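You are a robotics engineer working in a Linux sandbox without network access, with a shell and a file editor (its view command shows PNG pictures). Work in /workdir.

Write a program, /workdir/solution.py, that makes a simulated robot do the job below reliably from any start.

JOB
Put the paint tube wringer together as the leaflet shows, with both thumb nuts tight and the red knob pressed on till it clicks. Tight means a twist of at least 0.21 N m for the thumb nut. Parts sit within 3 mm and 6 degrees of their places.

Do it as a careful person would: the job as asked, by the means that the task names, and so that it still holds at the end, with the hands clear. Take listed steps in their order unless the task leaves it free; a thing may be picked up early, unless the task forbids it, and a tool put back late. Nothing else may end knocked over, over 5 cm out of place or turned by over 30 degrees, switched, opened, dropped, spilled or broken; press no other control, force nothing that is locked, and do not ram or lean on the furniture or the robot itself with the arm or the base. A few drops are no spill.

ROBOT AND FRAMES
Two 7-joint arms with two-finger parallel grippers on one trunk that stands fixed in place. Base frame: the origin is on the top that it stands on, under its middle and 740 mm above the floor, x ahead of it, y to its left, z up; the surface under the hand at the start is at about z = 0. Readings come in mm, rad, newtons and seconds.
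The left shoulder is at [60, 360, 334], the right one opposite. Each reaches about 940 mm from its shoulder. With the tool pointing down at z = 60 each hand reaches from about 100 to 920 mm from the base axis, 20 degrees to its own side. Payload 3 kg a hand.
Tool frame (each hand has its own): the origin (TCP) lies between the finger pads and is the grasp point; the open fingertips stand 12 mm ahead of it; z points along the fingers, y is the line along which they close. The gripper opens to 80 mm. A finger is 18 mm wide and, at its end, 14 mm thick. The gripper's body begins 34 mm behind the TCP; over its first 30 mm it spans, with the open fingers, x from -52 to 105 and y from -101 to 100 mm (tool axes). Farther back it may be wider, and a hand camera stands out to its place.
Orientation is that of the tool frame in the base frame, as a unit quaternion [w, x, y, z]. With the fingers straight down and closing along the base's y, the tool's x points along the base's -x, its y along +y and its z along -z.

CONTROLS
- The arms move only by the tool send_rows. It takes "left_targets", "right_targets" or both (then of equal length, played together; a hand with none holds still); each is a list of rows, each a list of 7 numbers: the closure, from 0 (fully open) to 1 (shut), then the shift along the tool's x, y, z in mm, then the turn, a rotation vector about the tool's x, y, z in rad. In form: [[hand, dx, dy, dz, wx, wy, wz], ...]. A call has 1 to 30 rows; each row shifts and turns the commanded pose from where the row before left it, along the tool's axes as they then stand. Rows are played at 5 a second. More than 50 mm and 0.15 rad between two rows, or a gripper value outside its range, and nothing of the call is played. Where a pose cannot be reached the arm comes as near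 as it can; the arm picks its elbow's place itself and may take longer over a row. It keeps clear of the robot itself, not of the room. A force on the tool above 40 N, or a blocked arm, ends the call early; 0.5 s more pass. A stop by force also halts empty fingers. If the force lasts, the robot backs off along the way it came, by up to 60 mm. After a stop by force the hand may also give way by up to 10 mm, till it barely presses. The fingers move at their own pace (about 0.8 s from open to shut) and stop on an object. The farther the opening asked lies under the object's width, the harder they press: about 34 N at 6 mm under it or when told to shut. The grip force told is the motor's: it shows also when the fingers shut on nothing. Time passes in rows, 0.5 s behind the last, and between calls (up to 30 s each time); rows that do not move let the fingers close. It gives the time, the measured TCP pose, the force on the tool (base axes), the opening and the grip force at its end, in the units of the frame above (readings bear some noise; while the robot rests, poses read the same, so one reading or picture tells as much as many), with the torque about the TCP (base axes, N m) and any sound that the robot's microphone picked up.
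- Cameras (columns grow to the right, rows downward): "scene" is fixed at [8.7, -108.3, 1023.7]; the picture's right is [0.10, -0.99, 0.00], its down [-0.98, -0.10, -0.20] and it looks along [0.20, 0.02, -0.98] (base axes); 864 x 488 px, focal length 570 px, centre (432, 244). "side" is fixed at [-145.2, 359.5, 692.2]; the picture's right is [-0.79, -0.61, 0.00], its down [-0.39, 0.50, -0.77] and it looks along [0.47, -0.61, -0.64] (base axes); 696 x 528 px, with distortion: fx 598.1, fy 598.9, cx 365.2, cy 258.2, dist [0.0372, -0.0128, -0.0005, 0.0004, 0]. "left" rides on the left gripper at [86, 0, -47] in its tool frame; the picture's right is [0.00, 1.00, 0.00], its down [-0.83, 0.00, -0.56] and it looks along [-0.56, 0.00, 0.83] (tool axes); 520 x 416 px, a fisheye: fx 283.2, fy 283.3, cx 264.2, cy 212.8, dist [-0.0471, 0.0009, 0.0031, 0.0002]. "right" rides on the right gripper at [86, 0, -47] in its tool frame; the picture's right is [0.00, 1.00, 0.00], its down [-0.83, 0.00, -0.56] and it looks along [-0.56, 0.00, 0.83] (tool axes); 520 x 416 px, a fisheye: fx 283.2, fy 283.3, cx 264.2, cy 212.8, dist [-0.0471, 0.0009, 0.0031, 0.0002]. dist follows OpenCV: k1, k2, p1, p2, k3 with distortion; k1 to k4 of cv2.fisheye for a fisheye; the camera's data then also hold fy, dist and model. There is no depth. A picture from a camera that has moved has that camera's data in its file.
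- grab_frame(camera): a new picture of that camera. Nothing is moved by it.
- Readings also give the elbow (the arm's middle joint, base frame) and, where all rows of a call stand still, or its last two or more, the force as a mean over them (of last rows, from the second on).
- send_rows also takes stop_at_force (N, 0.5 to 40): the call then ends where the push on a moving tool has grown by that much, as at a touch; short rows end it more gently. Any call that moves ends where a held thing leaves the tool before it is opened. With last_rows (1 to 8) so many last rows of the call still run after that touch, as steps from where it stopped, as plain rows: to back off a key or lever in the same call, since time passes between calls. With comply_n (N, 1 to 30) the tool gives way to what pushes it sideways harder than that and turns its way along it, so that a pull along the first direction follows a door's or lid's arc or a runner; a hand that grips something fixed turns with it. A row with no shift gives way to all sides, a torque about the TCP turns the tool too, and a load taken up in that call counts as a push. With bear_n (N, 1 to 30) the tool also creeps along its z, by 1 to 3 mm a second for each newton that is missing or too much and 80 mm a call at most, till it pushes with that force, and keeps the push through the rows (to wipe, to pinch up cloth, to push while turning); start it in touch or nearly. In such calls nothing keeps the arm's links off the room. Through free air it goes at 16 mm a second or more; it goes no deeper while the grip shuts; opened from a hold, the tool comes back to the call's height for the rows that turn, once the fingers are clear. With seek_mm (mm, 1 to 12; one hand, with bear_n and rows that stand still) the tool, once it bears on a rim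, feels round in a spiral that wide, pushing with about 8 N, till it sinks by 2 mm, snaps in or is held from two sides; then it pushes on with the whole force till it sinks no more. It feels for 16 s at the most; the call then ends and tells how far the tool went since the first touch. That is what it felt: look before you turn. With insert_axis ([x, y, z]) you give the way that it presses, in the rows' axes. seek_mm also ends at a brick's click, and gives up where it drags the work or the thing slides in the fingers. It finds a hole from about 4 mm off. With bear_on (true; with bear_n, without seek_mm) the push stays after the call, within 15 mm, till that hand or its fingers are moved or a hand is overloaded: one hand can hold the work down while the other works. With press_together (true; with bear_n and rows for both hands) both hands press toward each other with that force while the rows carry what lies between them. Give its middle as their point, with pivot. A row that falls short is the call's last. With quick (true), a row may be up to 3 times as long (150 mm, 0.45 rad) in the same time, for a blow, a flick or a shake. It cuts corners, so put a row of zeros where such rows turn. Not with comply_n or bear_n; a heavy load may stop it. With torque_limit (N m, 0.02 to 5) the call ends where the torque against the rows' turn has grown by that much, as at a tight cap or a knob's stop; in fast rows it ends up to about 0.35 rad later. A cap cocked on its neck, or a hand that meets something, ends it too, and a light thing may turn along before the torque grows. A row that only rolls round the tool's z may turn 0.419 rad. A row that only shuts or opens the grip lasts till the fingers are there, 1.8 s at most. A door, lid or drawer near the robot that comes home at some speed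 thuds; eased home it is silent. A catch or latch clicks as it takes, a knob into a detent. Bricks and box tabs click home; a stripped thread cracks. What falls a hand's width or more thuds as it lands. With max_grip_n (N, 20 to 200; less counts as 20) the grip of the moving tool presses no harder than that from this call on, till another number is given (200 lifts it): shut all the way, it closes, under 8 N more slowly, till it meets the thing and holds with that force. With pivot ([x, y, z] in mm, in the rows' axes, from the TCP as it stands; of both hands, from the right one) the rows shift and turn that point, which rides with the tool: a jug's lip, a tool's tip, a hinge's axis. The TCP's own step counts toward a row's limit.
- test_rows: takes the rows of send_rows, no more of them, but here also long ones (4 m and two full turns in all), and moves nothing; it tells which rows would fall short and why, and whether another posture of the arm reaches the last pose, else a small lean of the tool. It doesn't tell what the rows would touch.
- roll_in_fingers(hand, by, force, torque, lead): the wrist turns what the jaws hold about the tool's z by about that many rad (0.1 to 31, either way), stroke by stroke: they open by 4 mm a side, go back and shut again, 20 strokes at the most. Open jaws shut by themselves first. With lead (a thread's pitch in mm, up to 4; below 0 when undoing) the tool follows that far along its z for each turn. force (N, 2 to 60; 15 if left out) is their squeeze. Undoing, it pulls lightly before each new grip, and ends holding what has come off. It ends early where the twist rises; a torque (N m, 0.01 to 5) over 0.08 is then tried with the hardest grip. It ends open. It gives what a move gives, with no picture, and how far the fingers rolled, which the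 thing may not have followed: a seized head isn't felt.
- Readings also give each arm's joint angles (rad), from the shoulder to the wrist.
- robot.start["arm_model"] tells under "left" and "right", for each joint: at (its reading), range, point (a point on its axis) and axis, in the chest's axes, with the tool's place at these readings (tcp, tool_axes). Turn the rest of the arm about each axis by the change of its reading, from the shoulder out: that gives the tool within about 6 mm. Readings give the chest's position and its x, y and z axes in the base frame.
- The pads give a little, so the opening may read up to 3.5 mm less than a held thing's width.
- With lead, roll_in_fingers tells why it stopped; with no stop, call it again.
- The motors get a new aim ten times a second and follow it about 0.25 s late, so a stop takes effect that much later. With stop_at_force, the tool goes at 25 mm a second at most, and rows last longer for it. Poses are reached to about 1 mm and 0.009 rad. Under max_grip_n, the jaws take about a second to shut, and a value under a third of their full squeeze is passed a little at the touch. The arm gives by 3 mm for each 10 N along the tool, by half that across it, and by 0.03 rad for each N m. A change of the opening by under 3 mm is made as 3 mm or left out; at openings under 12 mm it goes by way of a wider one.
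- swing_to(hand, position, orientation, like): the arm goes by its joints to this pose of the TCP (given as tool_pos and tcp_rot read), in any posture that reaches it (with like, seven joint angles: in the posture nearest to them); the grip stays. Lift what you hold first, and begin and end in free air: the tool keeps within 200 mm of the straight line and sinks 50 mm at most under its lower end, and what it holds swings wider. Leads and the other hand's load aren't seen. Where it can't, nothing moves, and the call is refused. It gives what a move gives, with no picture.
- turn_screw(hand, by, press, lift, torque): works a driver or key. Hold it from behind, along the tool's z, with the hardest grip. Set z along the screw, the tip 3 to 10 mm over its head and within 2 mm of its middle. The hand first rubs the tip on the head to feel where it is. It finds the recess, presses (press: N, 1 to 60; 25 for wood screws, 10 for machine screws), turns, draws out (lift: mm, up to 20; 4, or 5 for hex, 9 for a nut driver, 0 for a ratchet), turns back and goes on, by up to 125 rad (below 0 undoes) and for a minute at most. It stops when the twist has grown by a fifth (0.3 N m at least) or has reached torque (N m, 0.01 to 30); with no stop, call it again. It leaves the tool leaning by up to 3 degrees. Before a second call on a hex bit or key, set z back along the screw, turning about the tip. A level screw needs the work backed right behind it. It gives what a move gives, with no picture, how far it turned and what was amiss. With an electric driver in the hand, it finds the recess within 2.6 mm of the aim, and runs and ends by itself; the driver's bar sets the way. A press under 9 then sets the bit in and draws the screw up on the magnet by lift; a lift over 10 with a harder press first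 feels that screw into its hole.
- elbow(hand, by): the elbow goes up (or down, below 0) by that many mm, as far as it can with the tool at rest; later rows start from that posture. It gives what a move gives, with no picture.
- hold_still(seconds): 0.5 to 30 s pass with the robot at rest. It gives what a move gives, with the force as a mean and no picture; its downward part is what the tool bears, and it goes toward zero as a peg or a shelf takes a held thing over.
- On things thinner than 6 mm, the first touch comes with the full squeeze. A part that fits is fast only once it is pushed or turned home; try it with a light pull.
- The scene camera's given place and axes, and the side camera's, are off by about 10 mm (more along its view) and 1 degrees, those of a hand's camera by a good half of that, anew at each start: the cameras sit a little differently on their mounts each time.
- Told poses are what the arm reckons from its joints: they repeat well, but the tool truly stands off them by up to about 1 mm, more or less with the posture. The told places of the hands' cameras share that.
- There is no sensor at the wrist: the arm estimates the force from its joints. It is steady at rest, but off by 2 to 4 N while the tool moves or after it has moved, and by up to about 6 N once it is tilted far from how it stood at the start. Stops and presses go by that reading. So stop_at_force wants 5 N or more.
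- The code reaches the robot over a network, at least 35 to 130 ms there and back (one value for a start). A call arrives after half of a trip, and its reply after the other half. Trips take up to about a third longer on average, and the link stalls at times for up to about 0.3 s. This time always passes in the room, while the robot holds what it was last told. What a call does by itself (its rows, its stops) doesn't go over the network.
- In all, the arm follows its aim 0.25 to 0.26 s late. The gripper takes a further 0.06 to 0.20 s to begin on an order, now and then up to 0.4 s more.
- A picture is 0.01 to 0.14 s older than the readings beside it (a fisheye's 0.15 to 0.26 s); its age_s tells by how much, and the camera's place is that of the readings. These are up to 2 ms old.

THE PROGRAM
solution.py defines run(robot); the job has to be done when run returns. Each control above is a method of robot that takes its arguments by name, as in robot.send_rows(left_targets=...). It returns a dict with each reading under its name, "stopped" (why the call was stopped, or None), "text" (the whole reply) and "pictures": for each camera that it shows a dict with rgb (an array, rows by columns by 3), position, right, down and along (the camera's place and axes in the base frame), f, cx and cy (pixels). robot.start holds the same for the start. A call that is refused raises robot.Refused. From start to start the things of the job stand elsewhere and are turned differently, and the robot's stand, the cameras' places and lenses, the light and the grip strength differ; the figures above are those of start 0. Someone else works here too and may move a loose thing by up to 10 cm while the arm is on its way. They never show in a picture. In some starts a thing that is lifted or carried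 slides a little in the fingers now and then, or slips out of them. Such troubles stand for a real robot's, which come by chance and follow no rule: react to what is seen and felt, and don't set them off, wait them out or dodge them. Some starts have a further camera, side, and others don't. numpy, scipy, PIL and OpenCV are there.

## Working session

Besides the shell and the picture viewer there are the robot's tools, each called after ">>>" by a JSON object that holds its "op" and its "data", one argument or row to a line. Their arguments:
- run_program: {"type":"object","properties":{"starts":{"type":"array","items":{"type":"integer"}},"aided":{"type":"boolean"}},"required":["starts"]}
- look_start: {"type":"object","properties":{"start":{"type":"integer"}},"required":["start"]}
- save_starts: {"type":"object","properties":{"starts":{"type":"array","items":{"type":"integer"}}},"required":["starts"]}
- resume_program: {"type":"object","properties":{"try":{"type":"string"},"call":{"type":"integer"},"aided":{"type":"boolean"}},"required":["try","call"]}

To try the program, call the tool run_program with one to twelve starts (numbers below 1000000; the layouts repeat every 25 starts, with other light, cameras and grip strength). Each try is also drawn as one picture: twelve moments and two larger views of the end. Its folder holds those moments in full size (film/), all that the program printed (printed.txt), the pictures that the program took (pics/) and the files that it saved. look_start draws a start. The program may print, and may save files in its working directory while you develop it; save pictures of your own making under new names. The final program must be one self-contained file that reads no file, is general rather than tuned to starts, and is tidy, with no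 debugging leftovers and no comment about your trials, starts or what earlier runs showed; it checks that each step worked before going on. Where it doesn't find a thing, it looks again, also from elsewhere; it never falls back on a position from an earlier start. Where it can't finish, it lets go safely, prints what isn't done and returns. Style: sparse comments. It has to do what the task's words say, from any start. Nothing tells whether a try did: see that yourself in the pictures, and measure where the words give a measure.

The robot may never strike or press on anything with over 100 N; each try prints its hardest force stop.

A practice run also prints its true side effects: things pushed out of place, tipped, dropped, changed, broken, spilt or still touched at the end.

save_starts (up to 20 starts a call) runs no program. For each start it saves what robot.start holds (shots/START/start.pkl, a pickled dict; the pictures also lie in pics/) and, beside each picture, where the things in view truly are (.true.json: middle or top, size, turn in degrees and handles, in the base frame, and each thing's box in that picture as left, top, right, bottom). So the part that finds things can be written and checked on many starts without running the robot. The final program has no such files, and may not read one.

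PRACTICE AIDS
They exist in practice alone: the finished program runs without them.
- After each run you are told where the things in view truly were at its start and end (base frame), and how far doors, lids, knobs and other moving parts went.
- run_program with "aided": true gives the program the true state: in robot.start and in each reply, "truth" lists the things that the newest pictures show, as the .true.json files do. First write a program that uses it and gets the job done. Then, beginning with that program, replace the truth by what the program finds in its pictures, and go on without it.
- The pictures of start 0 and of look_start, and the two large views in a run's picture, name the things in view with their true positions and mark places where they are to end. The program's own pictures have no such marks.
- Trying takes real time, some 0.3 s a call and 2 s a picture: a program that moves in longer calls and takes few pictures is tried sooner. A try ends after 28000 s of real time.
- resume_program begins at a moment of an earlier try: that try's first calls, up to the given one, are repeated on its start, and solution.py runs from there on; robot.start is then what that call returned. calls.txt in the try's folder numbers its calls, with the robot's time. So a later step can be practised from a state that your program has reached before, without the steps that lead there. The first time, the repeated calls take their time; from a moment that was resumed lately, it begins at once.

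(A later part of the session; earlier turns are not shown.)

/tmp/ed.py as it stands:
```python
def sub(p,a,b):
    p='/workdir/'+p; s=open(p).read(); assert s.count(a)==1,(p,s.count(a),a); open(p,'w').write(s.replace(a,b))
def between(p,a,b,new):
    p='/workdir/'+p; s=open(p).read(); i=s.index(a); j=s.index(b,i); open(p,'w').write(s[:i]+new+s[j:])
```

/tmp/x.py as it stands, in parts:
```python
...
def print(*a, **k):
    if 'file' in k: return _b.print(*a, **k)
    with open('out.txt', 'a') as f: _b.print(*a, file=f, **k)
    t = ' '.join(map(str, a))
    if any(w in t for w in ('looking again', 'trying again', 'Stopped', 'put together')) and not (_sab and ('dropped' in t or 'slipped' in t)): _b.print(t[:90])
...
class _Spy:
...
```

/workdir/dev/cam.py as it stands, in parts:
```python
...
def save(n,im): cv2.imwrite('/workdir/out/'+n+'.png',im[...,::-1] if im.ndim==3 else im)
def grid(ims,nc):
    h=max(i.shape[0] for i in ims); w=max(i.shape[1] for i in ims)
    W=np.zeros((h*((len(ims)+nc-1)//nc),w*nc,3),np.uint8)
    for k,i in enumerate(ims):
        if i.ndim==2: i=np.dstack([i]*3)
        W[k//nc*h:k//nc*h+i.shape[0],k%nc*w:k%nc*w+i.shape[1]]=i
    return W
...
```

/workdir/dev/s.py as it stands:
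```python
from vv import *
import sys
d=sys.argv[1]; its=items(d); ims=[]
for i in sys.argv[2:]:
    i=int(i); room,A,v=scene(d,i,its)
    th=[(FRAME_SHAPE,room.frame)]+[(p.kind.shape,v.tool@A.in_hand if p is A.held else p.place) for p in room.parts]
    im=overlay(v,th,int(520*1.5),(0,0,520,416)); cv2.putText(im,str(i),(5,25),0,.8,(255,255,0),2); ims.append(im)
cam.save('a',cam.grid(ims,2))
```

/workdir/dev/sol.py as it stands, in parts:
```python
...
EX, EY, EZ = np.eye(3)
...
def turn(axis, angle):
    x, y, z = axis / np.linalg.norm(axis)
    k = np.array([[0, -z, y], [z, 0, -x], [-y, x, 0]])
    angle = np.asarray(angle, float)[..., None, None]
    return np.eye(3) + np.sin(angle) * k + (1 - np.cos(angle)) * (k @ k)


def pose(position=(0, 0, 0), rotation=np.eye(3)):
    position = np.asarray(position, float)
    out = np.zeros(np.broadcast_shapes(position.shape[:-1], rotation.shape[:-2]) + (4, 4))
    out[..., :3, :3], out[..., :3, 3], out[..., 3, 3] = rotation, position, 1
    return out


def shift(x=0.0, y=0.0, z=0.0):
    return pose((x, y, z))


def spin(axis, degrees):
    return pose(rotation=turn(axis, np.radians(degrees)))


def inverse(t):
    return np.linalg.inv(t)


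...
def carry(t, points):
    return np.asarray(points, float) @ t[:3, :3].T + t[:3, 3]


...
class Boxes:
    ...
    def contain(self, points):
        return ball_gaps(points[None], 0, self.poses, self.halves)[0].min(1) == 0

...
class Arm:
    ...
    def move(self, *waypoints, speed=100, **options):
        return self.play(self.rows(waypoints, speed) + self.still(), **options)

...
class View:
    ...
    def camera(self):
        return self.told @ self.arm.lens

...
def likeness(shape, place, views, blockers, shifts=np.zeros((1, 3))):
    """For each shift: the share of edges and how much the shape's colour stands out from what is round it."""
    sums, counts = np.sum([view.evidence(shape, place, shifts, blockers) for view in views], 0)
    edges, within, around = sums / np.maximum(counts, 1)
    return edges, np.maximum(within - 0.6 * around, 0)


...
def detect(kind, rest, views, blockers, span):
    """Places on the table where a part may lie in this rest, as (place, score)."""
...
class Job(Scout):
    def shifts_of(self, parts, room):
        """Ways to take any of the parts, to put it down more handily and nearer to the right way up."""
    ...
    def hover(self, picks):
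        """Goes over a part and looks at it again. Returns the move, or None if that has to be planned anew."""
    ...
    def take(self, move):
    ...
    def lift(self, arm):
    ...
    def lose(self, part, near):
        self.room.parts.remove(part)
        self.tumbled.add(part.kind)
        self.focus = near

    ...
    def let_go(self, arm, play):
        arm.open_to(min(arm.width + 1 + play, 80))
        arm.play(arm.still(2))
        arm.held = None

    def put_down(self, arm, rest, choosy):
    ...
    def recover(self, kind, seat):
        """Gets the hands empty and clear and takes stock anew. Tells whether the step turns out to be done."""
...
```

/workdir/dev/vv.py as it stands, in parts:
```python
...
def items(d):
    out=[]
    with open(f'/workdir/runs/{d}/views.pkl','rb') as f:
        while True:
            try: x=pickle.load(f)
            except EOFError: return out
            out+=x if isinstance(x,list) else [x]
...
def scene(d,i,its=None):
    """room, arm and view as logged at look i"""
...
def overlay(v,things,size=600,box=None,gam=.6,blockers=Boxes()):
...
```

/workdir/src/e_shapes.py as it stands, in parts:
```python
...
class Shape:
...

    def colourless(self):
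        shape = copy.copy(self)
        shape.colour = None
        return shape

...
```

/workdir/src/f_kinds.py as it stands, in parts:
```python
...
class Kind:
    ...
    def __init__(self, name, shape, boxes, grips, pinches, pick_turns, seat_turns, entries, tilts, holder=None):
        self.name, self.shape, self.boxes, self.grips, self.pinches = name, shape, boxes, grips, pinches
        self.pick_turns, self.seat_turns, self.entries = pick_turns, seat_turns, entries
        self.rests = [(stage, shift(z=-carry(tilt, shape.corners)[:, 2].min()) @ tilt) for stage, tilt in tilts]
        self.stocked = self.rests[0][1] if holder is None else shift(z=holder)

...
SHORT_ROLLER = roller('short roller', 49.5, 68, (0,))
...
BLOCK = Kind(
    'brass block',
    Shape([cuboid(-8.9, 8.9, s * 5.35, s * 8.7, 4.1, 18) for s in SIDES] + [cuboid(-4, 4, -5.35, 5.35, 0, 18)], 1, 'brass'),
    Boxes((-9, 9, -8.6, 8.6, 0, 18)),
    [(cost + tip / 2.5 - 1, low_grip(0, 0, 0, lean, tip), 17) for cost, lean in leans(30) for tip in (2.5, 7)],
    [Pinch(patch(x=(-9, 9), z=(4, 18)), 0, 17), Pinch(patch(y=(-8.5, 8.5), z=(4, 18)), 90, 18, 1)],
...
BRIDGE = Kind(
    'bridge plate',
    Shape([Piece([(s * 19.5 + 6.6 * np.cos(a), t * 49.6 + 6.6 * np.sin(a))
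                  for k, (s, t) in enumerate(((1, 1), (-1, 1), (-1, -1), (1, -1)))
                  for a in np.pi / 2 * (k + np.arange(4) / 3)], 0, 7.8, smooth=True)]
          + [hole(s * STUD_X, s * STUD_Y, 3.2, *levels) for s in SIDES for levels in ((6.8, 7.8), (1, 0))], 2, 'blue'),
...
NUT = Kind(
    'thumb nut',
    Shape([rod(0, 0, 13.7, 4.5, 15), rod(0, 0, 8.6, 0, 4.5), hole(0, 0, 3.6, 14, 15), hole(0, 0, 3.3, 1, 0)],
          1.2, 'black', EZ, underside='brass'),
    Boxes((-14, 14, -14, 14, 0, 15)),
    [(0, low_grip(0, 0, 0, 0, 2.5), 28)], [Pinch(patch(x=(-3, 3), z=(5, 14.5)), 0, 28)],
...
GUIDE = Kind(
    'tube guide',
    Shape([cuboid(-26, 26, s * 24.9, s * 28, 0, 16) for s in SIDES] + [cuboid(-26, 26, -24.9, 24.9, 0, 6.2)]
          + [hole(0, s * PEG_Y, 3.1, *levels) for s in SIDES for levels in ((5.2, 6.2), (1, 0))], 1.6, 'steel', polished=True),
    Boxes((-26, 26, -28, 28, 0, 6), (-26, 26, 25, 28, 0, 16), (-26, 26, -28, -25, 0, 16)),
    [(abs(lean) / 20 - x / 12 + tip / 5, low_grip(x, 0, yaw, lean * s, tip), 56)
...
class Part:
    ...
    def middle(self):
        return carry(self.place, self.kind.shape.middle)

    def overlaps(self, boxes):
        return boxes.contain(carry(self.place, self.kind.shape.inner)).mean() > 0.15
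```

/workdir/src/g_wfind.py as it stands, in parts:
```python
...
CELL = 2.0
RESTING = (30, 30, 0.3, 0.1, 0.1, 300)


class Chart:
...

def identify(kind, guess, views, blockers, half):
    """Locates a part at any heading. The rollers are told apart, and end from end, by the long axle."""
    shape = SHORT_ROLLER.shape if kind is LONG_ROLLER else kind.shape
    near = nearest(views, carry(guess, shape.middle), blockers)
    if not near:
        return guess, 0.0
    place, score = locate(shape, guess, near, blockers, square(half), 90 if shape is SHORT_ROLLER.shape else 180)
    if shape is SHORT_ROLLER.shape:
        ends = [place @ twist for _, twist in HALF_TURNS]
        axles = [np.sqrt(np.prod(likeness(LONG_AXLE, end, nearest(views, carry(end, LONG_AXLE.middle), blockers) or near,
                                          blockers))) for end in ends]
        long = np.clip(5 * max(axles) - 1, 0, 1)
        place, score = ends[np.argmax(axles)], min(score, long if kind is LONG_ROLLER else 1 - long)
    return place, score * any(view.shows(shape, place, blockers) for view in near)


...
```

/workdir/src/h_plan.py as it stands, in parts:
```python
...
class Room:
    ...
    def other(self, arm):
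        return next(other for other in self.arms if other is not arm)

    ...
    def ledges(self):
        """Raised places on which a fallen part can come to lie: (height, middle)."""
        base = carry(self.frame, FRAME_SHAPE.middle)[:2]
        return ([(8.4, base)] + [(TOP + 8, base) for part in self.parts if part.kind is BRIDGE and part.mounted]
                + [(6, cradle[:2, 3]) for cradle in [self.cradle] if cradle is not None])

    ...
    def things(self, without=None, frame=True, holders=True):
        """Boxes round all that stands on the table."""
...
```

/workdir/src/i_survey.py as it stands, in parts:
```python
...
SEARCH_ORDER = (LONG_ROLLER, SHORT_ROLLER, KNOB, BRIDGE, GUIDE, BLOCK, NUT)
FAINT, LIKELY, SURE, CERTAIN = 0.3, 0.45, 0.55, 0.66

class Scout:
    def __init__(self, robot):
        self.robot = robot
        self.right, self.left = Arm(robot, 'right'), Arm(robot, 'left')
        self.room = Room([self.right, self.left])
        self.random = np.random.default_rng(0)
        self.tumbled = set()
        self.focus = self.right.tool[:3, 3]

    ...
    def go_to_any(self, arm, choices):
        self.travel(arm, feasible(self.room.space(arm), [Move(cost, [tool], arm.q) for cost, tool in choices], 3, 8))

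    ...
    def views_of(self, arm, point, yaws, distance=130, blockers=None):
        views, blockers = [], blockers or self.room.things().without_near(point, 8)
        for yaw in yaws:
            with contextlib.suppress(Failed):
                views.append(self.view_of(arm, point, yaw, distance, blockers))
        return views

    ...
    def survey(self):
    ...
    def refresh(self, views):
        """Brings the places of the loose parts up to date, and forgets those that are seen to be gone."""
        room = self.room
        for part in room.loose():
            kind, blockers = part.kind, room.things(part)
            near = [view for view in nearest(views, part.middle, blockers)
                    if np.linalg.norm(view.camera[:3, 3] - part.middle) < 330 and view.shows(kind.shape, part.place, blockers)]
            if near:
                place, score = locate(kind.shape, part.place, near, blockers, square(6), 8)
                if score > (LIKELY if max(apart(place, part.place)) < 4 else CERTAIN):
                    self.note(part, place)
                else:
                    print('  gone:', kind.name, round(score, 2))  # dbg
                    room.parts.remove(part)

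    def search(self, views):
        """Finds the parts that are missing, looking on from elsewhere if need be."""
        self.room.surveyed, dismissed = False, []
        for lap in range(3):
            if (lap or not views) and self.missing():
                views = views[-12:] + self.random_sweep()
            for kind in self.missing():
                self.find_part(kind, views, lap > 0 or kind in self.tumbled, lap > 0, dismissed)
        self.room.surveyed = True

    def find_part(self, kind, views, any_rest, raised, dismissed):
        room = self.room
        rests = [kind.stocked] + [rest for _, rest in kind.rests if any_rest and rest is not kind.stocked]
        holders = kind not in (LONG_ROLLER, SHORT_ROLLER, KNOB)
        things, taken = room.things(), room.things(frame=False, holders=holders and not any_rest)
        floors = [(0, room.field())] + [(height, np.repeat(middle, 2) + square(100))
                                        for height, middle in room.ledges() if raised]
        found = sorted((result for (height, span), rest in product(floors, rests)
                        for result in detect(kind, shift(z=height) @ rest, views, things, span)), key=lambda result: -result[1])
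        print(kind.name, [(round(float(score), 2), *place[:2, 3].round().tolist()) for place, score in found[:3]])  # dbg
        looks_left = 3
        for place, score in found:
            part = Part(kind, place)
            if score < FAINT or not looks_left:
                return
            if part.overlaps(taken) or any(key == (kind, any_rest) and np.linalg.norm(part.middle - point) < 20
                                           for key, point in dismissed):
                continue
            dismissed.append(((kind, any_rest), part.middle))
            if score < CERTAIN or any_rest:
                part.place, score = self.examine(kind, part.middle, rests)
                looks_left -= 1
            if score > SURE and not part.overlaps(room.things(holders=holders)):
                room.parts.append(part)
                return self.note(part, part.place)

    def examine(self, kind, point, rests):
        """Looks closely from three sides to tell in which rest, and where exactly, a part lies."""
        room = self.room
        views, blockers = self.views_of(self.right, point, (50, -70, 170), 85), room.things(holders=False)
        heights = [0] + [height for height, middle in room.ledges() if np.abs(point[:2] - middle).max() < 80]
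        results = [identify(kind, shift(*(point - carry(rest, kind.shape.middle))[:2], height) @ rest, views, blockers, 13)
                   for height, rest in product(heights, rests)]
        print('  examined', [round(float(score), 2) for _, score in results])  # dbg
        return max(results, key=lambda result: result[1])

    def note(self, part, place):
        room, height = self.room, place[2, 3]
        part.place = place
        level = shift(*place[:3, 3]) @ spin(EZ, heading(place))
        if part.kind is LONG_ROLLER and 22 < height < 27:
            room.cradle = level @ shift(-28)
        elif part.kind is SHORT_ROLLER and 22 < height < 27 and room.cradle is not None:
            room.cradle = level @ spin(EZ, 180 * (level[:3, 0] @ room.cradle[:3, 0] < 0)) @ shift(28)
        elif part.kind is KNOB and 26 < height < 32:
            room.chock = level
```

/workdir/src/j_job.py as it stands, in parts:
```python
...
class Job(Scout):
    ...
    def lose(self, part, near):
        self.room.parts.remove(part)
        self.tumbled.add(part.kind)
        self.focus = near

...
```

```bash
cd /workdir; cat > /tmp/e1.py <<'E'
import sys,re; sys.path.insert(0,'/tmp')
from ed import *
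k='src/f_kinds.py'
sub(k,"self.rests = [(stage, shift(z=-carry(tilt, shape.corners)[:, 2].min()) @ tilt) for stage, tilt in tilts]","self.rests = [(stage, shape.grounded(tilt)) for stage, tilt in tilts]")
sub('src/e_shapes.py','''    def colourless(self):''','''    def grounded(self, place):
        return shift(z=-carry(place, self.corners)[:, 2].min()) @ place

    def colourless(self):''')
w='src/g_wfind.py'
sub(w,"RESTING = (30, 30, 0.3, 0.1, 0.1, 300)\n","RESTING = (30, 30, 0.3, 0.1, 0.1, 300)\nLEANING = (30, 30, 5, 7, 7, 300)\n")
sub(w,"def identify(kind, guess, views, blockers, half):","def identify(kind, guess, views, blockers, half, spread=RESTING):")
sub(w,"90 if shape is SHORT_ROLLER.shape else 180)","90 if shape is SHORT_ROLLER.shape else 180, spread)")
s='src/i_survey.py'
sub(s,"self.examine(kind, part.middle, rests)","self.examine(kind, part.middle, rests, any_rest)")
between(s,'    def examine(','    def note(','''    def examine(self, kind, point, rests, may_lean):
        """Looks closely from three sides to tell in which rest, and where exactly, a part lies."""
        room, shape = self.room, kind.shape
        views, blockers = self.views_of(self.right, point, (50, -70, 170), 85), room.things(holders=False)
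        heights = [0] + [height for height, middle in room.ledges() if np.abs(point[:2] - middle).max() < 80]

        def best(guesses, spread):
            results = [identify(kind, shift(*(point - carry(guess, shape.middle))[:2]) @ guess, views, blockers, 13, spread)
                       for guess in guesses]
            print('  examined', [round(float(score), 2) for _, score in results])  # dbg
            return max(results, key=lambda result: result[1])

        place, score = best([shift(z=height) @ rest for height, rest in product(heights, rests)], RESTING)
        if may_lean and FAINT < score < CLEAR:
            leaning, better = best([shape.grounded(spin(axis, angle) @ rest) for (_, rest), axis, angle
                                    in product(kind.rests, (EX, EY), (-28, -12, 12, 28))], LEANING)
            if better > max(CERTAIN, score + 0.1):
                return leaning, better
        return place, score

''')
sub(s,"FAINT, LIKELY, SURE, CERTAIN = 0.3, 0.45, 0.55, 0.66","FAINT, LIKELY, SURE, CERTAIN, CLEAR = 0.3, 0.45, 0.55, 0.66, 0.75")
E
python3 /tmp/e1.py
cat > dev/r_e.py <<'E'
def run(robot):
    np.set_printoptions(suppress=True)
    job = Job(_Spy(robot)); job.survey(); room = job.room
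    def truth(kind):
        return [(t['centre'], t['yaw'], t['tilt']) for t in robot.grab_frame(camera='right')['truth'] if t['name'].split()[-1] in kind.name or kind is BLOCK and 'block' in t['name']]
    def one(kind): return max((p for p in room.parts if p.kind is kind), key=lambda p: np.linalg.norm((p.place - room.frame)[:2, 3]))
    for kind, under in ((BRIDGE, BLOCK), (GUIDE, None), (BRIDGE, None), (GUIDE, NUT), (SHORT_ROLLER, BRIDGE)):
      try:
        p = one(kind); job.grips = {}; move = None
        while move is None: move = job.hover(job.shifts_of([p], room))
        job.take(move); job.lift(move.arm); arm = move.arm
        spots = [one(under).middle * [1, 1, 0] + turn(EZ, a) @ EX * 20 + (0, 0, 22 if under is not BRIDGE else 10) for a in range(6)] if under else [carry(room.frame, (x, y, 13)) for x, y in ((-20, -88), (-20, 88), (-85, -60), (-85, 60), (55, 0))]
        job.go_to_any(arm, [(0, pose(s) @ spin(EZ, yaw) @ kind.rests[0][1] @ shift(z=7) @ inverse(arm.in_hand)) for s in spots for yaw in range(0, 360, 30)])
        at = arm.tool[:3, 3]; job.let_go(arm, 14); job.lose(p, at); arm.move(shift(z=50) @ arm.tool); _b.print(kind.name, 'truth', truth(kind))
        job.recover(kind, shift(z=500)); _b.print('  found', [(q.middle.round(), round(np.degrees(np.arccos(q.place[2, 2])))) for q in room.parts if q.kind is kind])
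        p = one(kind); move = None
        while move is None: move = job.hover(job.shifts_of([p], room))
        job.take(move); job.lift(move.arm); job.put_down(move.arm, move.rest, False); _b.print('  shifted', truth(kind))
      except Exception as e:
        _b.print('  !!', repr(e)[:100]); job.recover(kind, shift(z=500))
E
mv dev/sabotage.txt dev/sabotage.off; cat dev/r_log.py dev/r_e.py > /tmp/x.py; dev/build.sh /tmp/x.py
```

```text
(no output)
```

>>> {"op": "run_program", "data": {
  "starts": [3,20],
  "aided": true
}}

```text
start 3: the program ran to its end; ended at 1194 s after 598 calls; force stops 0; side effects: none; picture: runs/040_start3/film.png
truly, at the start (base frame, mm): long axle roller middle [265.0, -81.0, 24.0], turned 13.0 degrees; short axle roller middle [208.0, -84.0, 24.0], turned 13.0 degrees; brass pressure block middle [126.0, -226.0, 9.0], turned 28.0 degrees; brass pressure block middle [191.0, -490.0, 9.0], turned -132.0 degrees; bridge plate middle [334.0, -407.0, 4.0], turned -100.0 degrees; tube guide middle [398.0, -283.0, 8.0], turned 71.0 degrees; thumb nut middle [454.0, -533.0, 8.0], turned -48.0 degrees; thumb nut middle [362.0, -671.0, 8.0], turned -37.0 degrees; red hand knob middle [374.0, -51.0, 29.0], turned 96.0 degrees; wringer leaflet middle [572.0, -220.0, 133.0], turned -82.0 degrees; wheel chock middle [373.0, -38.0, 12.0], turned -84.0 degrees
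truly, at the end (base frame, mm): long axle roller middle [265.0, -81.0, 24.0], turned 13.0 degrees; short axle roller middle [226.0, -619.0, 12.0], turned 120.0 degrees; brass pressure block middle [126.0, -226.0, 9.0], turned 28.0 degrees; brass pressure block middle [186.0, -495.0, 9.0], turned -126.0 degrees; bridge plate middle [261.0, -420.0, 4.0], turned -39.0 degrees; tube guide middle [350.0, -544.0, 8.0], turned 180.0 degrees; thumb nut middle [454.0, -533.0, 8.0], turned -48.0 degrees; thumb nut middle [358.0, -667.0, 8.0], turned -37.0 degrees; red hand knob middle [374.0, -51.0, 29.0], turned 96.0 degrees; pink mold half middle [306.0, 508.0, 13.0], turned -87.0 degrees; mold board middle [310.0, 680.0, 45.0], turned -90.0 degrees; blue mold half middle [216.0, 508.0, 10.0], turned -87.0 degrees; pressure plate middle [399.0, 455.0, 5.0], turned -92.0 degrees; wooden wedge middle [255.0, 428.0, 8.0], turned -87.0 degrees
bridge plate truth [([219.0, -487.0, 13.0], -83.0, 21), ([399.0, 455.0, 5.0], -92.0, 0)]
  found [(array([ 219., -486.,   14.]), 21)]
  shifted [([351.0, -445.0, 4.0], -60.0, 0), ([399.0, 455.0, 5.0], -92.0, 0)]
tube guide truth [([367.0, -249.0, 15.0], -1.0, 15)]
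  found [(array([ 367., -250.,   15.]), 15)]
  shifted [([325.0, 80.0, 8.0], 60.0, 0)]
  !! Failed('the bridge plate is not between the fingers')
tube guide truth [([386.0, -673.0, 18.0], 150.0, 22)]
  found [(array([ 387., -673.,   19.]), 27)]
  shifted [([350.0, -544.0, 8.0], 180.0, 0)]
short roller truth [([265.0, -81.0, 24.0], 13.0, 90), ([285.0, -411.0, 20.0], -119.0, 90)]
  found [(array([ 285., -411.,   23.]), 0)]
  shifted [([265.0, -81.0, 24.0], 13.0, 90), ([226.0, -619.0, 12.0], 120.0, 90)]

start 20: the program ran to its end; ended at 2337 s after 981 calls; force stops 0; side effects: none; picture: runs/040_start20/film.png
truly, at the start (base frame, mm): long axle roller middle [133.0, -167.0, 24.0], turned -27.0 degrees; short axle roller middle [87.0, -133.0, 24.0], turned -27.0 degrees; brass pressure block middle [239.0, -562.0, 9.0], turned -129.0 degrees; brass pressure block middle [282.0, -523.0, 9.0], turned 65.0 degrees; bridge plate middle [316.0, -434.0, 4.0], turned -82.0 degrees; tube guide middle [420.0, -252.0, 8.0], turned -94.0 degrees; thumb nut middle [160.0, -561.0, 8.0], turned -29.0 degrees; thumb nut middle [117.0, -624.0, 8.0], turned -155.0 degrees; red hand knob middle [263.0, -11.0, 29.0], turned 76.0 degrees; wringer leaflet middle [594.0, -209.0, 133.0], turned -99.0 degrees; wheel chock middle [266.0, 2.0, 12.0], turned -104.0 degrees
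truly, at the end (base frame, mm): long axle roller middle [133.0, -167.0, 24.0], turned -27.0 degrees; short axle roller middle [398.0, -72.0, 12.0], turned -150.0 degrees; brass pressure block middle [243.0, -566.0, 9.0], turned -130.0 degrees; brass pressure block middle [277.0, -521.0, 9.0], turned 66.0 degrees; bridge plate middle [401.0, -495.0, 4.0], turned 150.0 degrees; tube guide middle [149.0, -628.0, 17.0], turned -27.0 degrees; red hand knob middle [263.0, -11.0, 29.0], turned 76.0 degrees; pressure plate middle [399.0, 455.0, 5.0], turned -92.0 degrees
bridge plate truth [([267.0, -570.0, 18.0], -94.0, 15), ([399.0, 455.0, 5.0], -92.0, 0)]
  found [(array([ 266., -570.,   19.]), 14)]
  !! Failed('the bridge plate may not lie as it was put down')
tube guide truth [([221.0, -191.0, 15.0], -149.0, 11)]
  found [(array([ 221., -191.,   16.]), 11)]
  shifted [([400.0, -96.0, 8.0], -90.0, 0)]
bridge plate truth [([367.0, -251.0, 12.0], -177.0, 8), ([399.0, 455.0, 5.0], -92.0, 0)]
  found [(array([ 367., -251.,   13.]), 8)]
  shifted [([401.0, -495.0, 4.0], 150.0, 0), ([399.0, 455.0, 5.0], -92.0, 0)]
tube guide truth [([149.0, -628.0, 17.0], -27.0, 19)]
  found []
  !! ValueError('max() iterable argument is empty')
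  !! Failed('the right arm found no way')
```

```bash
cd /workdir; grep -n -A8 "lies:" runs/040_start3/out.txt | sed -n 8,26p | cut -c1-200; echo ----; sed -n '14,28p' runs/040_start20/out.txt | cut -c1-200; echo ...; grep -n "tube guide" runs/040_start20/out.txt | cut -c1-200 | tail -8
```

```text
32-#31 #32 #33   examined [0.62, 0.3, 0.39, 0.61, 0.59, 0.3, 0.22, 0.51]
33-  examined [0.7, 0.83, 0.83, 0.7, 0.5, 0.59, 0.59, 0.5, 0.28, 0.28, 0.28, 0.29, 0.38, 0.34, 0.36, 0.33, 0.42, 0.33, 0.32, 0.32, 0.31, 0.27, 0.27, 0.25, 0.53, 0.66, 0.66, 0.53, 0.49, 0.56, 0.63, 0.4
--
38:#37   lies: 0.92 [-0.32  1.02  0.1   0.    0.   -0.01]
39-#38 bridge plate right shift 23.7 at 495.9
40-  above: 0.97 [-0.28  0.43  0.16 -0.    0.    0.  ]
41-#39   down: 0.15 [-0.06 -0.68  0.7  -0.01  0.   -0.01]
42-[recover call 256] #40 #41 #42   gone: bridge plate 0.1
43-bridge plate [(0.96, 260.0, -420.0), (0.91, 260.0, -419.0), (0.53, 328.0, -283.0)]
44-#43 #44 #45   examined [0.91, 0.31, 0.85]
45-#46 tube guide right shift 22.9 at 621.0
46-  above: 0.89 [-0.28 -0.01  0.06  0.    0.    0.  ]
--
68:#84   lies: 0.90 [ 0.51  0.56  0.07 -0.    0.   -0.  ]
69-#85 short roller right shift 11.9 at 1063.6
70-  above: 0.87 [-0.57 -0.36 -0.03  0.    0.   -0.03]
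71-#86   down: 0.74 [-0.13 -0.01  0.68 -0.   -0.    0.  ]
72-[recover call 534] #87 #88 #89 short roller [(0.81, 285.0, -411.0), (0.68, 286.0, -410.0), (0.57, 273.0, -407.0)]
73-#90 #91 #92   examined [0.79, 0.58]
----
  above: 0.98 [ 0.17  1.27  0.18 -0.    0.    0.  ]
#11   down: 0.92 [0.21 0.06 0.9  0.   0.   0.  ]
[recover call 67] #12 #13 #14   gone: brass block 0.29
  gone: brass block 0.14
bridge plate [(0.6, 266.0, -567.0), (0.58, 266.0, -567.0), (0.53, 311.0, -325.0)]
#15 #16 #17   examined [0.44, 0.23, 0.44]
  examined [0.47, 0.94, 0.94, 0.47, 0.47, 0.55, 0.55, 0.47, 0.27, 0.24, 0.25, 0.32, 0.23, 0.28, 0.31, 0.22, 0.45, 0.89, 0.89, 0.41, 0.46, 0.49, 0.49, 0.46]
brass block [(0.68, 264.0, -40.0), (0.62, 129.0, -207.0), (0.59, 145.0, -173.0)]
brass block [(0.76, 240.0, -34.0), (0.62, 129.0, -207.0), (0.55, 257.0, -30.0)]
#18 bridge plate right shift 13.2 at 231.2
  above: 0.98 [ 0.06  0.11  0.06  0.   -0.    0.  ]
#19   down: 0.93 [-0.09  0.27 -0.18  0.    0.    0.  ]
#20   in hand: 0.95/0.96 [-0.2 -0.2 -0. ] [-0.2  0.1 -0.1]  put down [ 0.2 -0.4 17.7] [ 300. -546.    0.]
#21   lies: 0.50 [ 0.9  -1.21  0.08 -0.   -0.    0.05]
[recover call 126] #22 #23 #24 bridge plate [(0.57, 300.0, -543.0), (0.52, 300.0, -542.0), (0.44, 290.0, -338.0)]
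...
73:#82 #83 #84 #85 #86 #87 tube guide [(0.84, 112.0, -166.0), (0.73, 588.0, -418.0), (0.72, 150.0, -628.0)]
80:#100 #101 #102 #103 #104 #105 tube guide [(0.72, 150.0, -628.0), (0.68, 13.0, -56.0), (0.67, 147.0, -627.0)]
84:[recover call 599] #112 #113 #114 tube guide [(0.78, 128.0, -231.0), (0.73, 446.0, -355.0), (0.7, 149.0, -628.0)]
89:#124 #125 #126 #127 #128 #129 tube guide [(0.7, 149.0, -628.0), (0.7, 148.0, -628.0), (0.45, 112.0, -110.0)]
93:#136 #137 #138 #139 #140 #141 tube guide [(0.7, 149.0, -628.0), (0.7, 148.0, -628.0), (0.59, 267.0, 5.0)]
103:#152 #153 #154 tube guide [(0.93, 344.0, -90.0), (0.6, 149.0, -637.0), (0.58, -40.0, 115.0)]
107:#161 #162 #163 #164 #165 #166 tube guide [(0.74, 149.0, -628.0), (0.7, 378.0, -70.0), (0.66, 148.0, -628.0)]
114:#176 #177 #178 #179 #180 #181 tube guide [(0.8, 148.0, -628.0), (0.71, 148.0, -627.0), (0.62, 267.0, 5.0)]
```

```bash
cd /workdir; sed -n '62,100p' runs/040_start20/out.txt | cut -c1-230; cd dev; python3 s.py 040_start3 38 39 >/dev/null; cp ../out/a.png /tmp/a1.png;  python3 s.py 040_start20 73 74 >/dev/null; python3 -c "
import cv2,numpy as np
a=cv2.imread('/tmp/a1.png');b=cv2.imread('../out/a.png');cv2.imwrite('../out/a.png',np.r_[a,b])"
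```

```text
#62 tube guide right shift 22.7 at 799.3
  above: 0.84 [ 0.31 -0.49  0.1   0.    0.   -0.  ]
#63   down: 0.81 [0.75 0.28 1.19 0.   0.   0.  ]
[recover call 387] #64 #65 #66   gone: brass block 0.47
tube guide [(0.76, 124.0, -246.0), (0.73, 153.0, -239.0), (0.72, 447.0, -378.0)]
#67 #68 #69   examined [0.04, 0.2, 0.28, 0.06]
#70 #71 #72   examined [0.02, 0.29, 0.14, 0.0]
#73 #74 #75   examined [0.09, 0.25, 0.28, 0.1]
brass block [(0.6, 168.0, -131.0), (0.6, 244.0, -566.0), (0.5, 169.0, -143.0)]
#76 #77 #78   examined [0.49]
#79 #80 #81   examined [0.49, 0.38]
#82 #83 #84 #85 #86 #87 tube guide [(0.84, 112.0, -166.0), (0.73, 588.0, -418.0), (0.72, 150.0, -628.0)]
#88 #89 #90   examined [0.0, 0.0, 0.0, 0.0, 0.0, 0.0, 0.0, 0.0]
#91 #92 #93   examined [0.0, 0.41, 0.42, 0.0, 0.0, 0.34, 0.47, 0.0]
  examined [0.29, 0.0, 0.0, 0.27, 0.0, 0.0, 0.0, 0.0, 0.46, 0.43, 0.35, 0.42, 0.48, 0.46, 0.39, 0.35, 0.47, 0.43, 0.42, 0.48, 0.48, 0.51, 0.5, 0.49, 0.34, 0.0, 0.0, 0.35, 0.0, 0.0, 0.0, 0.0]
#94 #95 #96   examined [0.14, 0.0, 0.0, 0.0, 0.0, 0.0, 0.0, 0.0]
brass block [(0.85, 240.0, -563.0), (0.64, 250.0, -573.0), (0.64, 135.0, -111.0)]
#97 #98 #99   examined [0.48, 0.51, 0.5, 0.86, 0.58, 0.49]
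#100 #101 #102 #103 #104 #105 tube guide [(0.72, 150.0, -628.0), (0.68, 13.0, -56.0), (0.67, 147.0, -627.0)]
  [no way] True   [no way] True   [no way] True   [no way] True   [no way] True   [no way] True   [no way] True R #106 #107 #108   examined [0.04, 0.29, 0.37, 0.0]
  examined [0.1, 0.05, 0.05, 0.12, 0.08, 0.05, 0.05, 0.09, 0.35, 0.35, 0.3, 0.3, 0.19, 0.35, 0.33, 0.36, 0.23, 0.37, 0.39, 0.18, 0.46, 0.38, 0.36, 0.38, 0.19, 0.09, 0.1, 0.2, 0.11, 0.1, 0.1, 0.11]
  [no way] True   [no way] True   [no way] True   [no way] True #109 #110   [no way] True   [no way] True   [no way] True #111   examined [0.0, 0.14, 0.09, 0.02]
[recover call 599] #112 #113 #114 tube guide [(0.78, 128.0, -231.0), (0.73, 446.0, -355.0), (0.7, 149.0, -628.0)]
#115 #116 #117   examined [0.08, 0.16, 0.22, 0.06]
#118 #119 #120   examined [0.0, 0.34, 0.35, 0.09]
  examined [0.16, 0.08, 0.09, 0.15, 0.15, 0.06, 0.11, 0.15, 0.34, 0.31, 0.33, 0.37, 0.33, 0.36, 0.34, 0.34, 0.28, 0.33, 0.35, 0.36, 0.31, 0.32, 0.31, 0.28, 0.18, 0.17, 0.17, 0.17, 0.19, 0.16, 0.16, 0.19]
#121 #122 #123   examined [0.05, 0.28, 0.28, 0.05]
#124 #125 #126 #127 #128 #129 tube guide [(0.7, 149.0, -628.0), (0.7, 148.0, -628.0), (0.45, 112.0, -110.0)]
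#130 #131 #132   examined [0.21, 0.46, 0.47, 0.18, 0.14, 0.3, 0.46, 0.07]
  examined [0.3, 0.14, 0.14, 0.28, 0.3, 0.2, 0.2, 0.3, 0.41, 0.34, 0.33, 0.36, 0.45, 0.49, 0.48, 0.36, 0.38, 0.37, 0.37, 0.37, 0.45, 0.38, 0.39, 0.44, 0.28, 0.27, 0.26, 0.28, 0.43, 0.25, 0.25, 0.42]
#133 #134 #135   examined [0.0, 0.16, 0.19, 0.0]
#136 #137 #138 #139 #140 #141 tube guide [(0.7, 149.0, -628.0), (0.7, 148.0, -628.0), (0.59, 267.0, 5.0)]
#142 #143 #144   examined [0.42, 0.22, 0.22, 0.46]
  examined [0.32, 0.43, 0.43, 0.32, 0.44, 0.46, 0.45, 0.43, 0.24, 0.26, 0.25, 0.22, 0.17, 0.26, 0.23, 0.2, 0.25, 0.32, 0.22, 0.31, 0.22, 0.23, 0.23, 0.22, 0.33, 0.44, 0.43, 0.33, 0.44, 0.46, 0.46, 0.51]
  [no way] True   [no way] True   [no way] True #145   [no way] True   [no way] True   [no way] True #146 #147   examined [0.03, 0.38, 0.42, 0.04]
  examined [0.33, 0.07, 0.05, 0.33, 0.0, 0.06, 0.06, 0.13, 0.41, 0.44, 0.38, 0.36, 0.15, 0.41, 0.37, 0.32, 0.36, 0.33, 0.36, 0.23, 0.43, 0.39, 0.37, 0.42, 0.25, 0.0, 0.0, 0.25, 0.15, 0.0, 0.0, 0.15]
#148 short roller right shift 14.1 at 1829.8
  above: 0.87 [ 1.6  -0.17  0.41 -0.    0.   -0.  ]
#149   down: 0.81 [-0.38  0.66  1.6   0.01  0.    0.  ]
```

View /workdir/out/a.png

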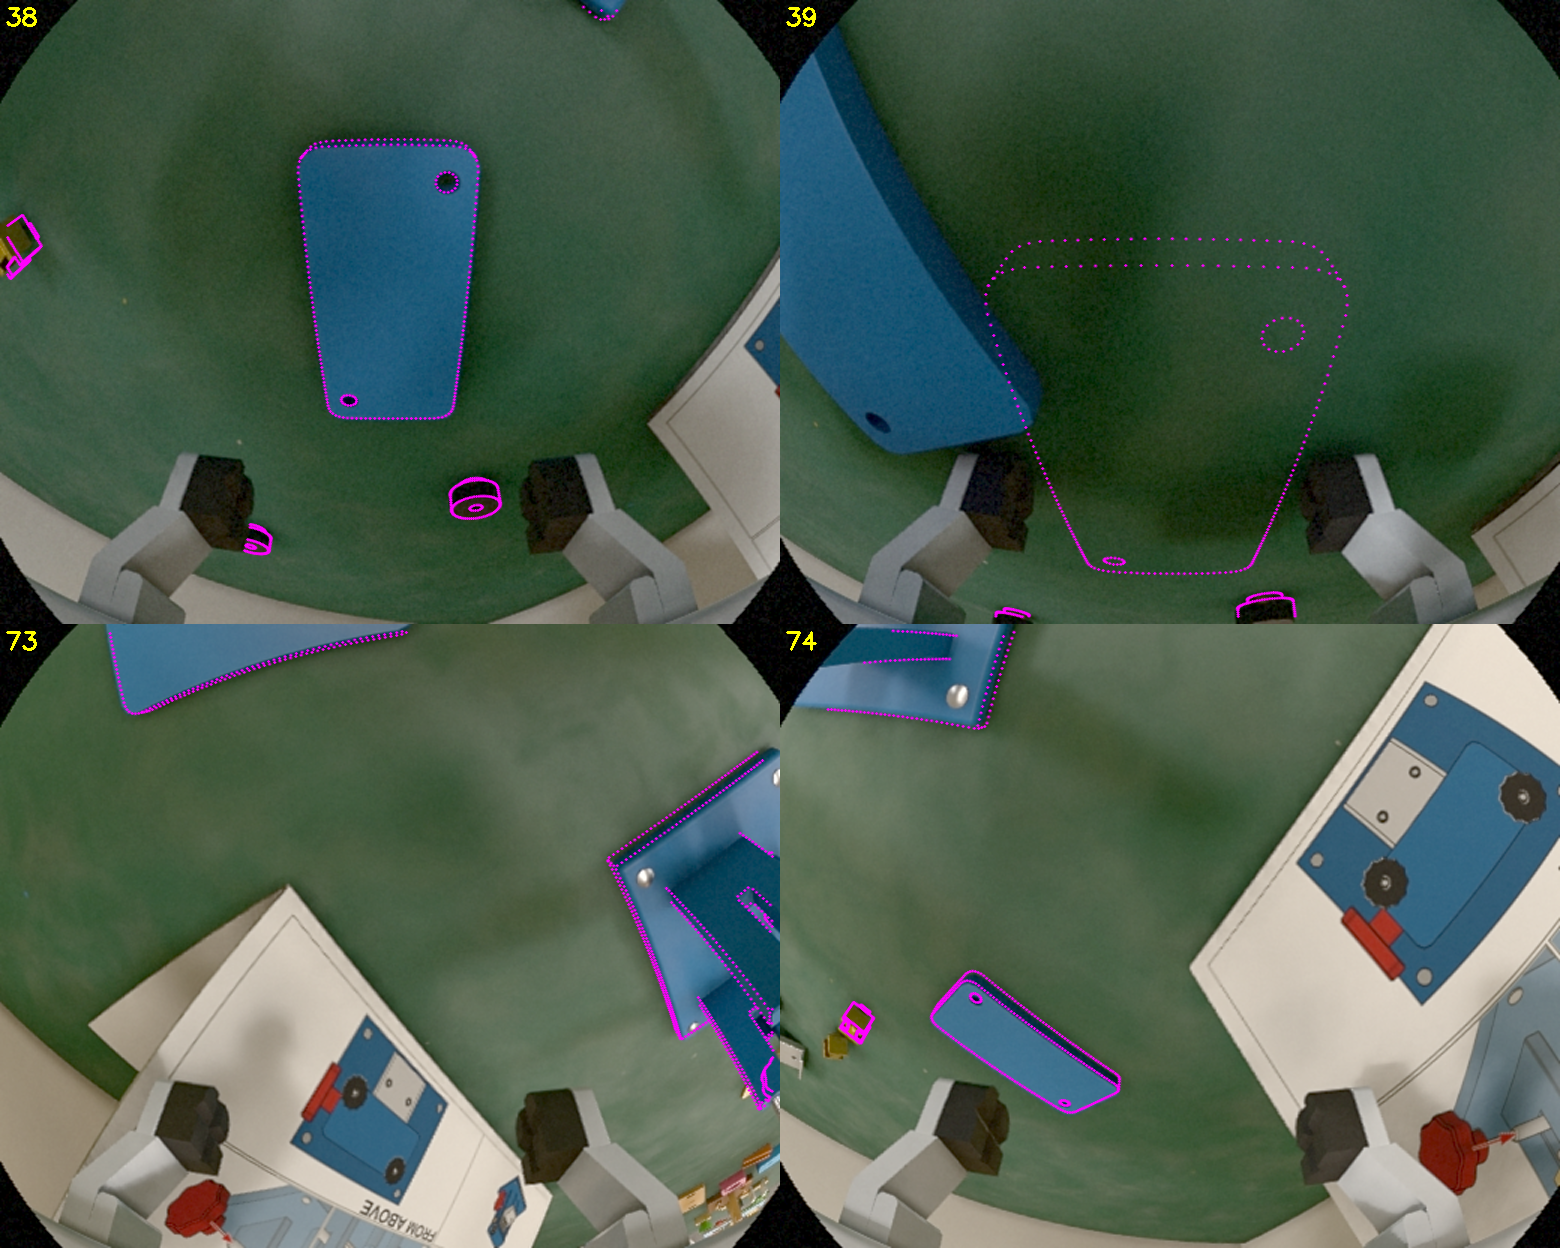

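```bash
cd /workdir/dev; cat > m2.py <<'E'
from vv import *
np.set_printoptions(suppress=True,linewidth=200)
d='040_start20'; its=items(d); room,A,v=scene(d,144,its); views=[]
for i in (142,143,144):
    r,a,v=scene(d,i,its); v.arm=A; views.append(v)
print([(t['centre'],t['yaw'],t['tilt']) for t in its[142][2] if 'guide' in t['name']],[(p.kind.name,p.middle.round()) for p in room.parts])
kind=GUIDE; shape=kind.shape; point=np.array([149,-628,10.]); bl=room.things(holders=False)
res=[]
for ax,an in product((EX,EY,EX+EY,EX-EY),(-28,-12,12,28)):
    g=shape.grounded(spin(ax,an)); res.append(identify(kind,shift(*(point-carry(g,shape.middle))[:2])@g,views,bl,13,LEANING)); p,s=res[-1]
    print(ax,an,round(s,2),carry(p,shape.middle).round(),np.degrees(np.arccos(p[2,2])).round(),np.round(likeness(shape,p,views,bl),2).ravel())
p,s=max(res,key=lambda r:r[1])
cam.save('a',cam.grid([overlay(v,[(shape,p)],500) for v in views],3))
E
python3 m2.py
```

```text
[([149.0, -628.0, 17.0], -27.0, 19)] [('long roller', array([ 132., -167.,   24.])), ('short roller', array([  85., -133.,   24.])), ('red knob', array([262., -11.,  29.])), ('thumb nut', array([ 120., -625.,    8.])), ('thumb nut', array([ 160., -560.,    7.])), ('brass block', array([ 278., -521.,    9.])), ('bridge plate', array([ 400., -495.,    4.])), ('brass block', array([ 243., -567.,   10.]))]
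[1. 0. 0.] -28 0.0 [ 168. -645.   19.] 28.0 [0.68 0.76]
[1. 0. 0.] -12 0.78 [ 146. -633.    8.] 13.0 [0.68 0.82]
[1. 0. 0.] 12 0.77 [ 139. -629.   14.] 8.0 [0.57 0.84]
[1. 0. 0.] 28 0.0 [ 165. -654.   14.] 20.0 [0.69 0.79]
[0. 1. 0.] -28 0.0 [ 164. -651.   18.] 21.0 [0.62 0.64]
[0. 1. 0.] -12 0.77 [ 145. -656.    5.] 12.0 [0.67 0.8 ]
[0. 1. 0.] 12 0.71 [ 146. -623.   10.] 13.0 [0.65 0.76]
[0. 1. 0.] 28 0.0 [ 164. -643.   17.] 20.0 [0.62 0.63]
[1. 1. 0.] -28 0.8 [ 151. -671.   12.] 15.0 [0.7  0.71]
[1. 1. 0.] -12 0.71 [ 158. -635.   13.] 13.0 [0.64 0.73]
[1. 1. 0.] 12 0.67 [ 125. -638.   23.] 13.0 [0.6  0.45]
[1. 1. 0.] 28 0.8 [ 151. -667.   12.] 15.0 [0.7 0.7]
[ 1. -1.  0.] -28 0.72 [ 158. -620.   25.] 30.0 [0.62 0.8 ]
[ 1. -1.  0.] -12 0.0 [ 122. -644.   13.] 12.0 [0.64 0.73]
[ 1. -1.  0.] 12 0.77 [ 146. -647.   17.] 15.0 [0.65 0.7 ]
[ 1. -1.  0.] 28 0.73 [ 152. -634.   20.] 29.0 [0.64 0.77]Traceback (most recent call last):
  File "/workdir/dev/m2.py", line 13, in <module>
    cam.save('a',cam.grid([overlay(v,[(shape,p)],500) for v in views],3))
                           ~~~~~~~^^^^^^^^^^^^^^^^^^^
  File "/workdir/dev/vv.py", line 31, in overlay
    if box is None: lo=np.maximum(pts[0].min(0)-20,0).astype(int); hi=np.minimum(pts[0].max(0)+20,[520,416]).astype(int)
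                                  ~~~~~~~~~~^^^
    return umr_minimum(a, axis, None, out, keepdims, initial, where)
ValueError: zero-size array to reduction operation minimum which has no identity
```

View /workdir/out/a.png

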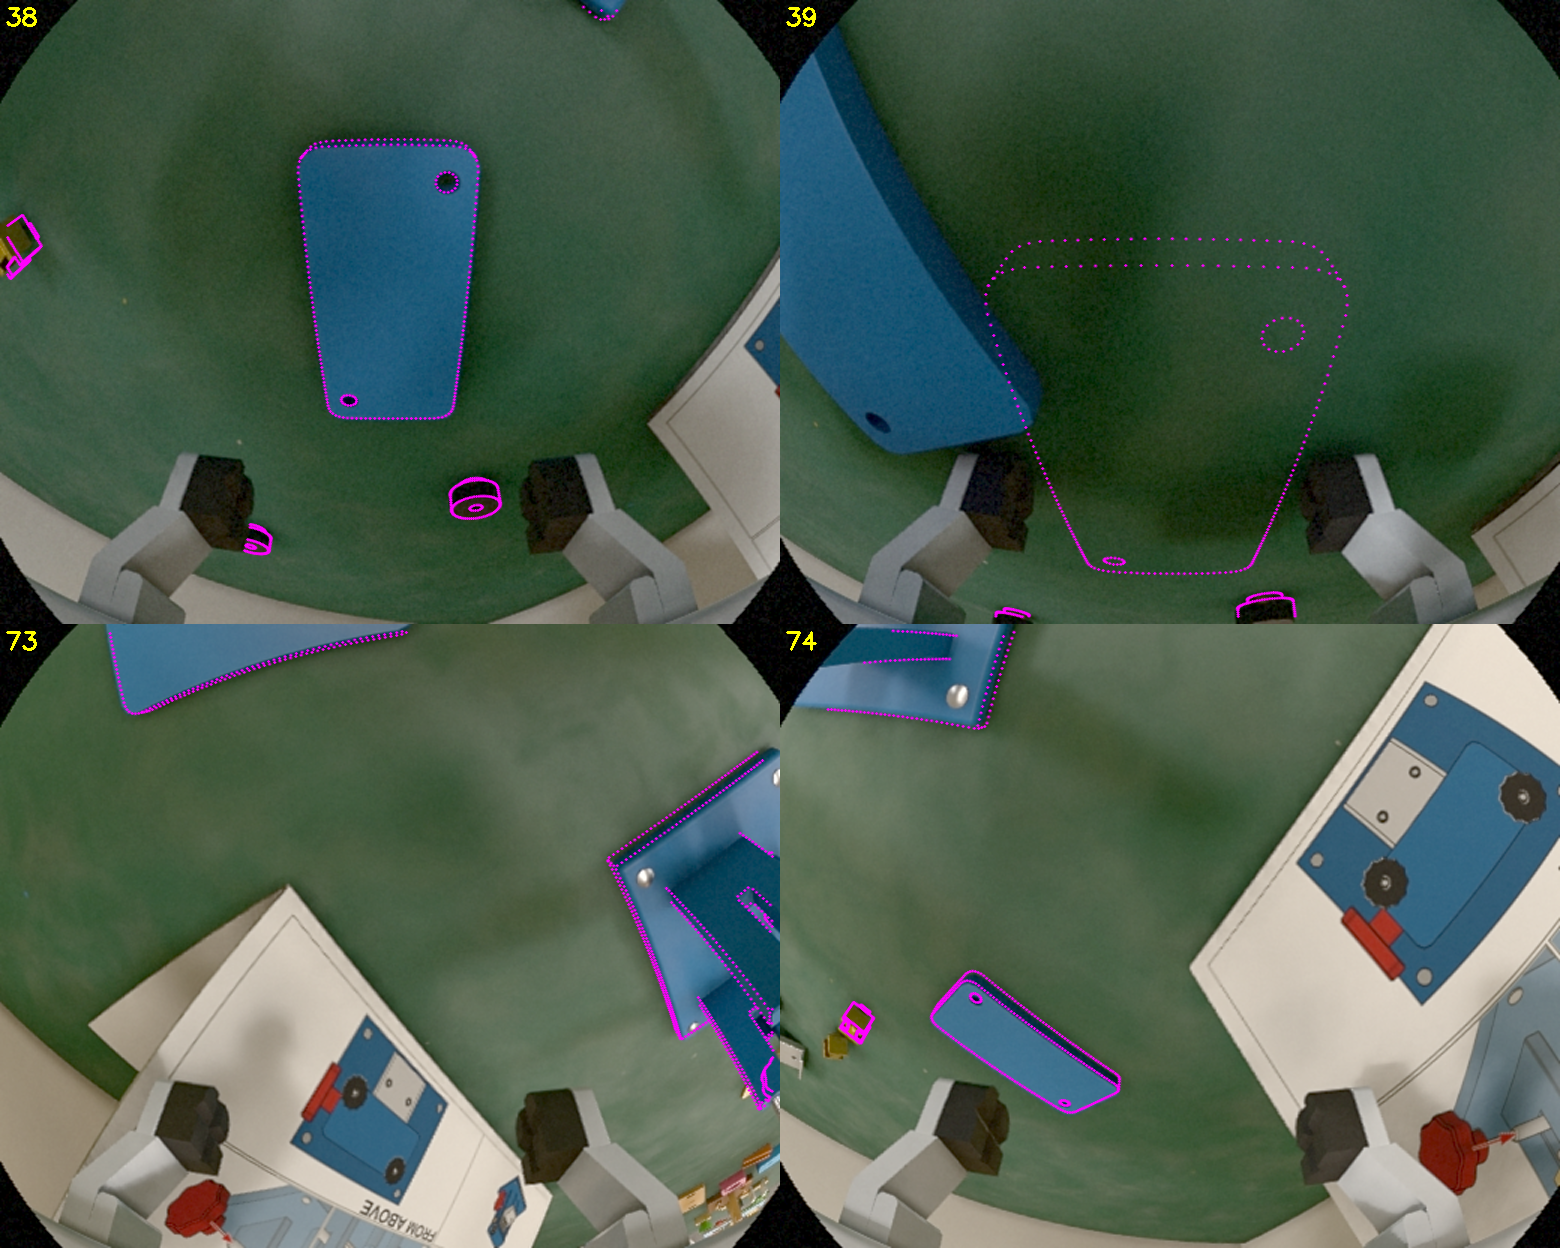

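```bash
cd /workdir; cat > /tmp/e1.py <<'E'
import sys,re; sys.path.insert(0,'/tmp')
from ed import *
s='src/i_survey.py'
sub('src/f_kinds.py','''    def overlaps(self, boxes):
        return boxes.contain(carry(self.place, self.kind.shape.inner)).mean() > 0.15''','''    def overlap(self, boxes):
        return boxes.contain(carry(self.place, self.kind.shape.inner)).mean()''')
sub(s,"        self.tumbled = set()\n","        self.tumbled, self.dismissed = set(), []\n")
sub(s,"self.room.surveyed, dismissed = False, []","self.room.surveyed = False")
sub(s,"lap > 0, dismissed)","lap > 0)")
sub(s,"any_rest, raised, dismissed):","any_rest, raised):")
sub(s,"                    room.parts.remove(part)\n","                    room.parts.remove(part)\n                    room.clutter += kind.boxes.at(part.place)\n")
between(s,"        found = sorted((result for","    def examine(",'''        found = [(Part(kind, place), score) for (height, span), rest in product(floors, rests)
                 for place, score in detect(kind, shift(z=height) @ rest, views, things, span) if score > FAINT]
        found = [(part, score) for part, score in found if part.overlap(taken) < (0.4 if any_rest else 0.15)]

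        def promise(candidate):
            part, score = candidate
            letdowns = sum(other is kind and np.linalg.norm(part.middle - point) < 20 for other, point in self.dismissed)
            distance = min(np.linalg.norm(part.middle - view.camera[:3, 3]) for view in views)
            return score - 0.2 * letdowns - any_rest * distance / 1000

        print(kind.name, [(round(float(score), 2), *part.middle[:2].round().tolist()) for part, score in sorted(found, key=promise)[::-1][:3]])  # dbg
        for _ in range(3):
            if not found:
                return
            part, score = max(found, key=promise)
            point = part.middle
            if score < CERTAIN or any_rest:
                part.place, score = self.examine(kind, point, rests, any_rest)
            if score > SURE and part.overlap(room.things(holders=holders)) < 0.15:
                room.parts.append(part)
                return self.note(part, part.place)
            self.dismissed.append((kind, point))
            found = [(other, score) for other, score in found if np.linalg.norm(other.middle - point) > 20]

''')
sub('src/j_job.py',"        self.tumbled.add(part.kind)\n        self.focus = near","        self.tumbled.add(part.kind)\n        self.focus, self.dismissed = near, []")
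E
python3 /tmp/e1.py; grep -n "overlaps" src/*; dev/res.sh
```

```text
(no output)
```

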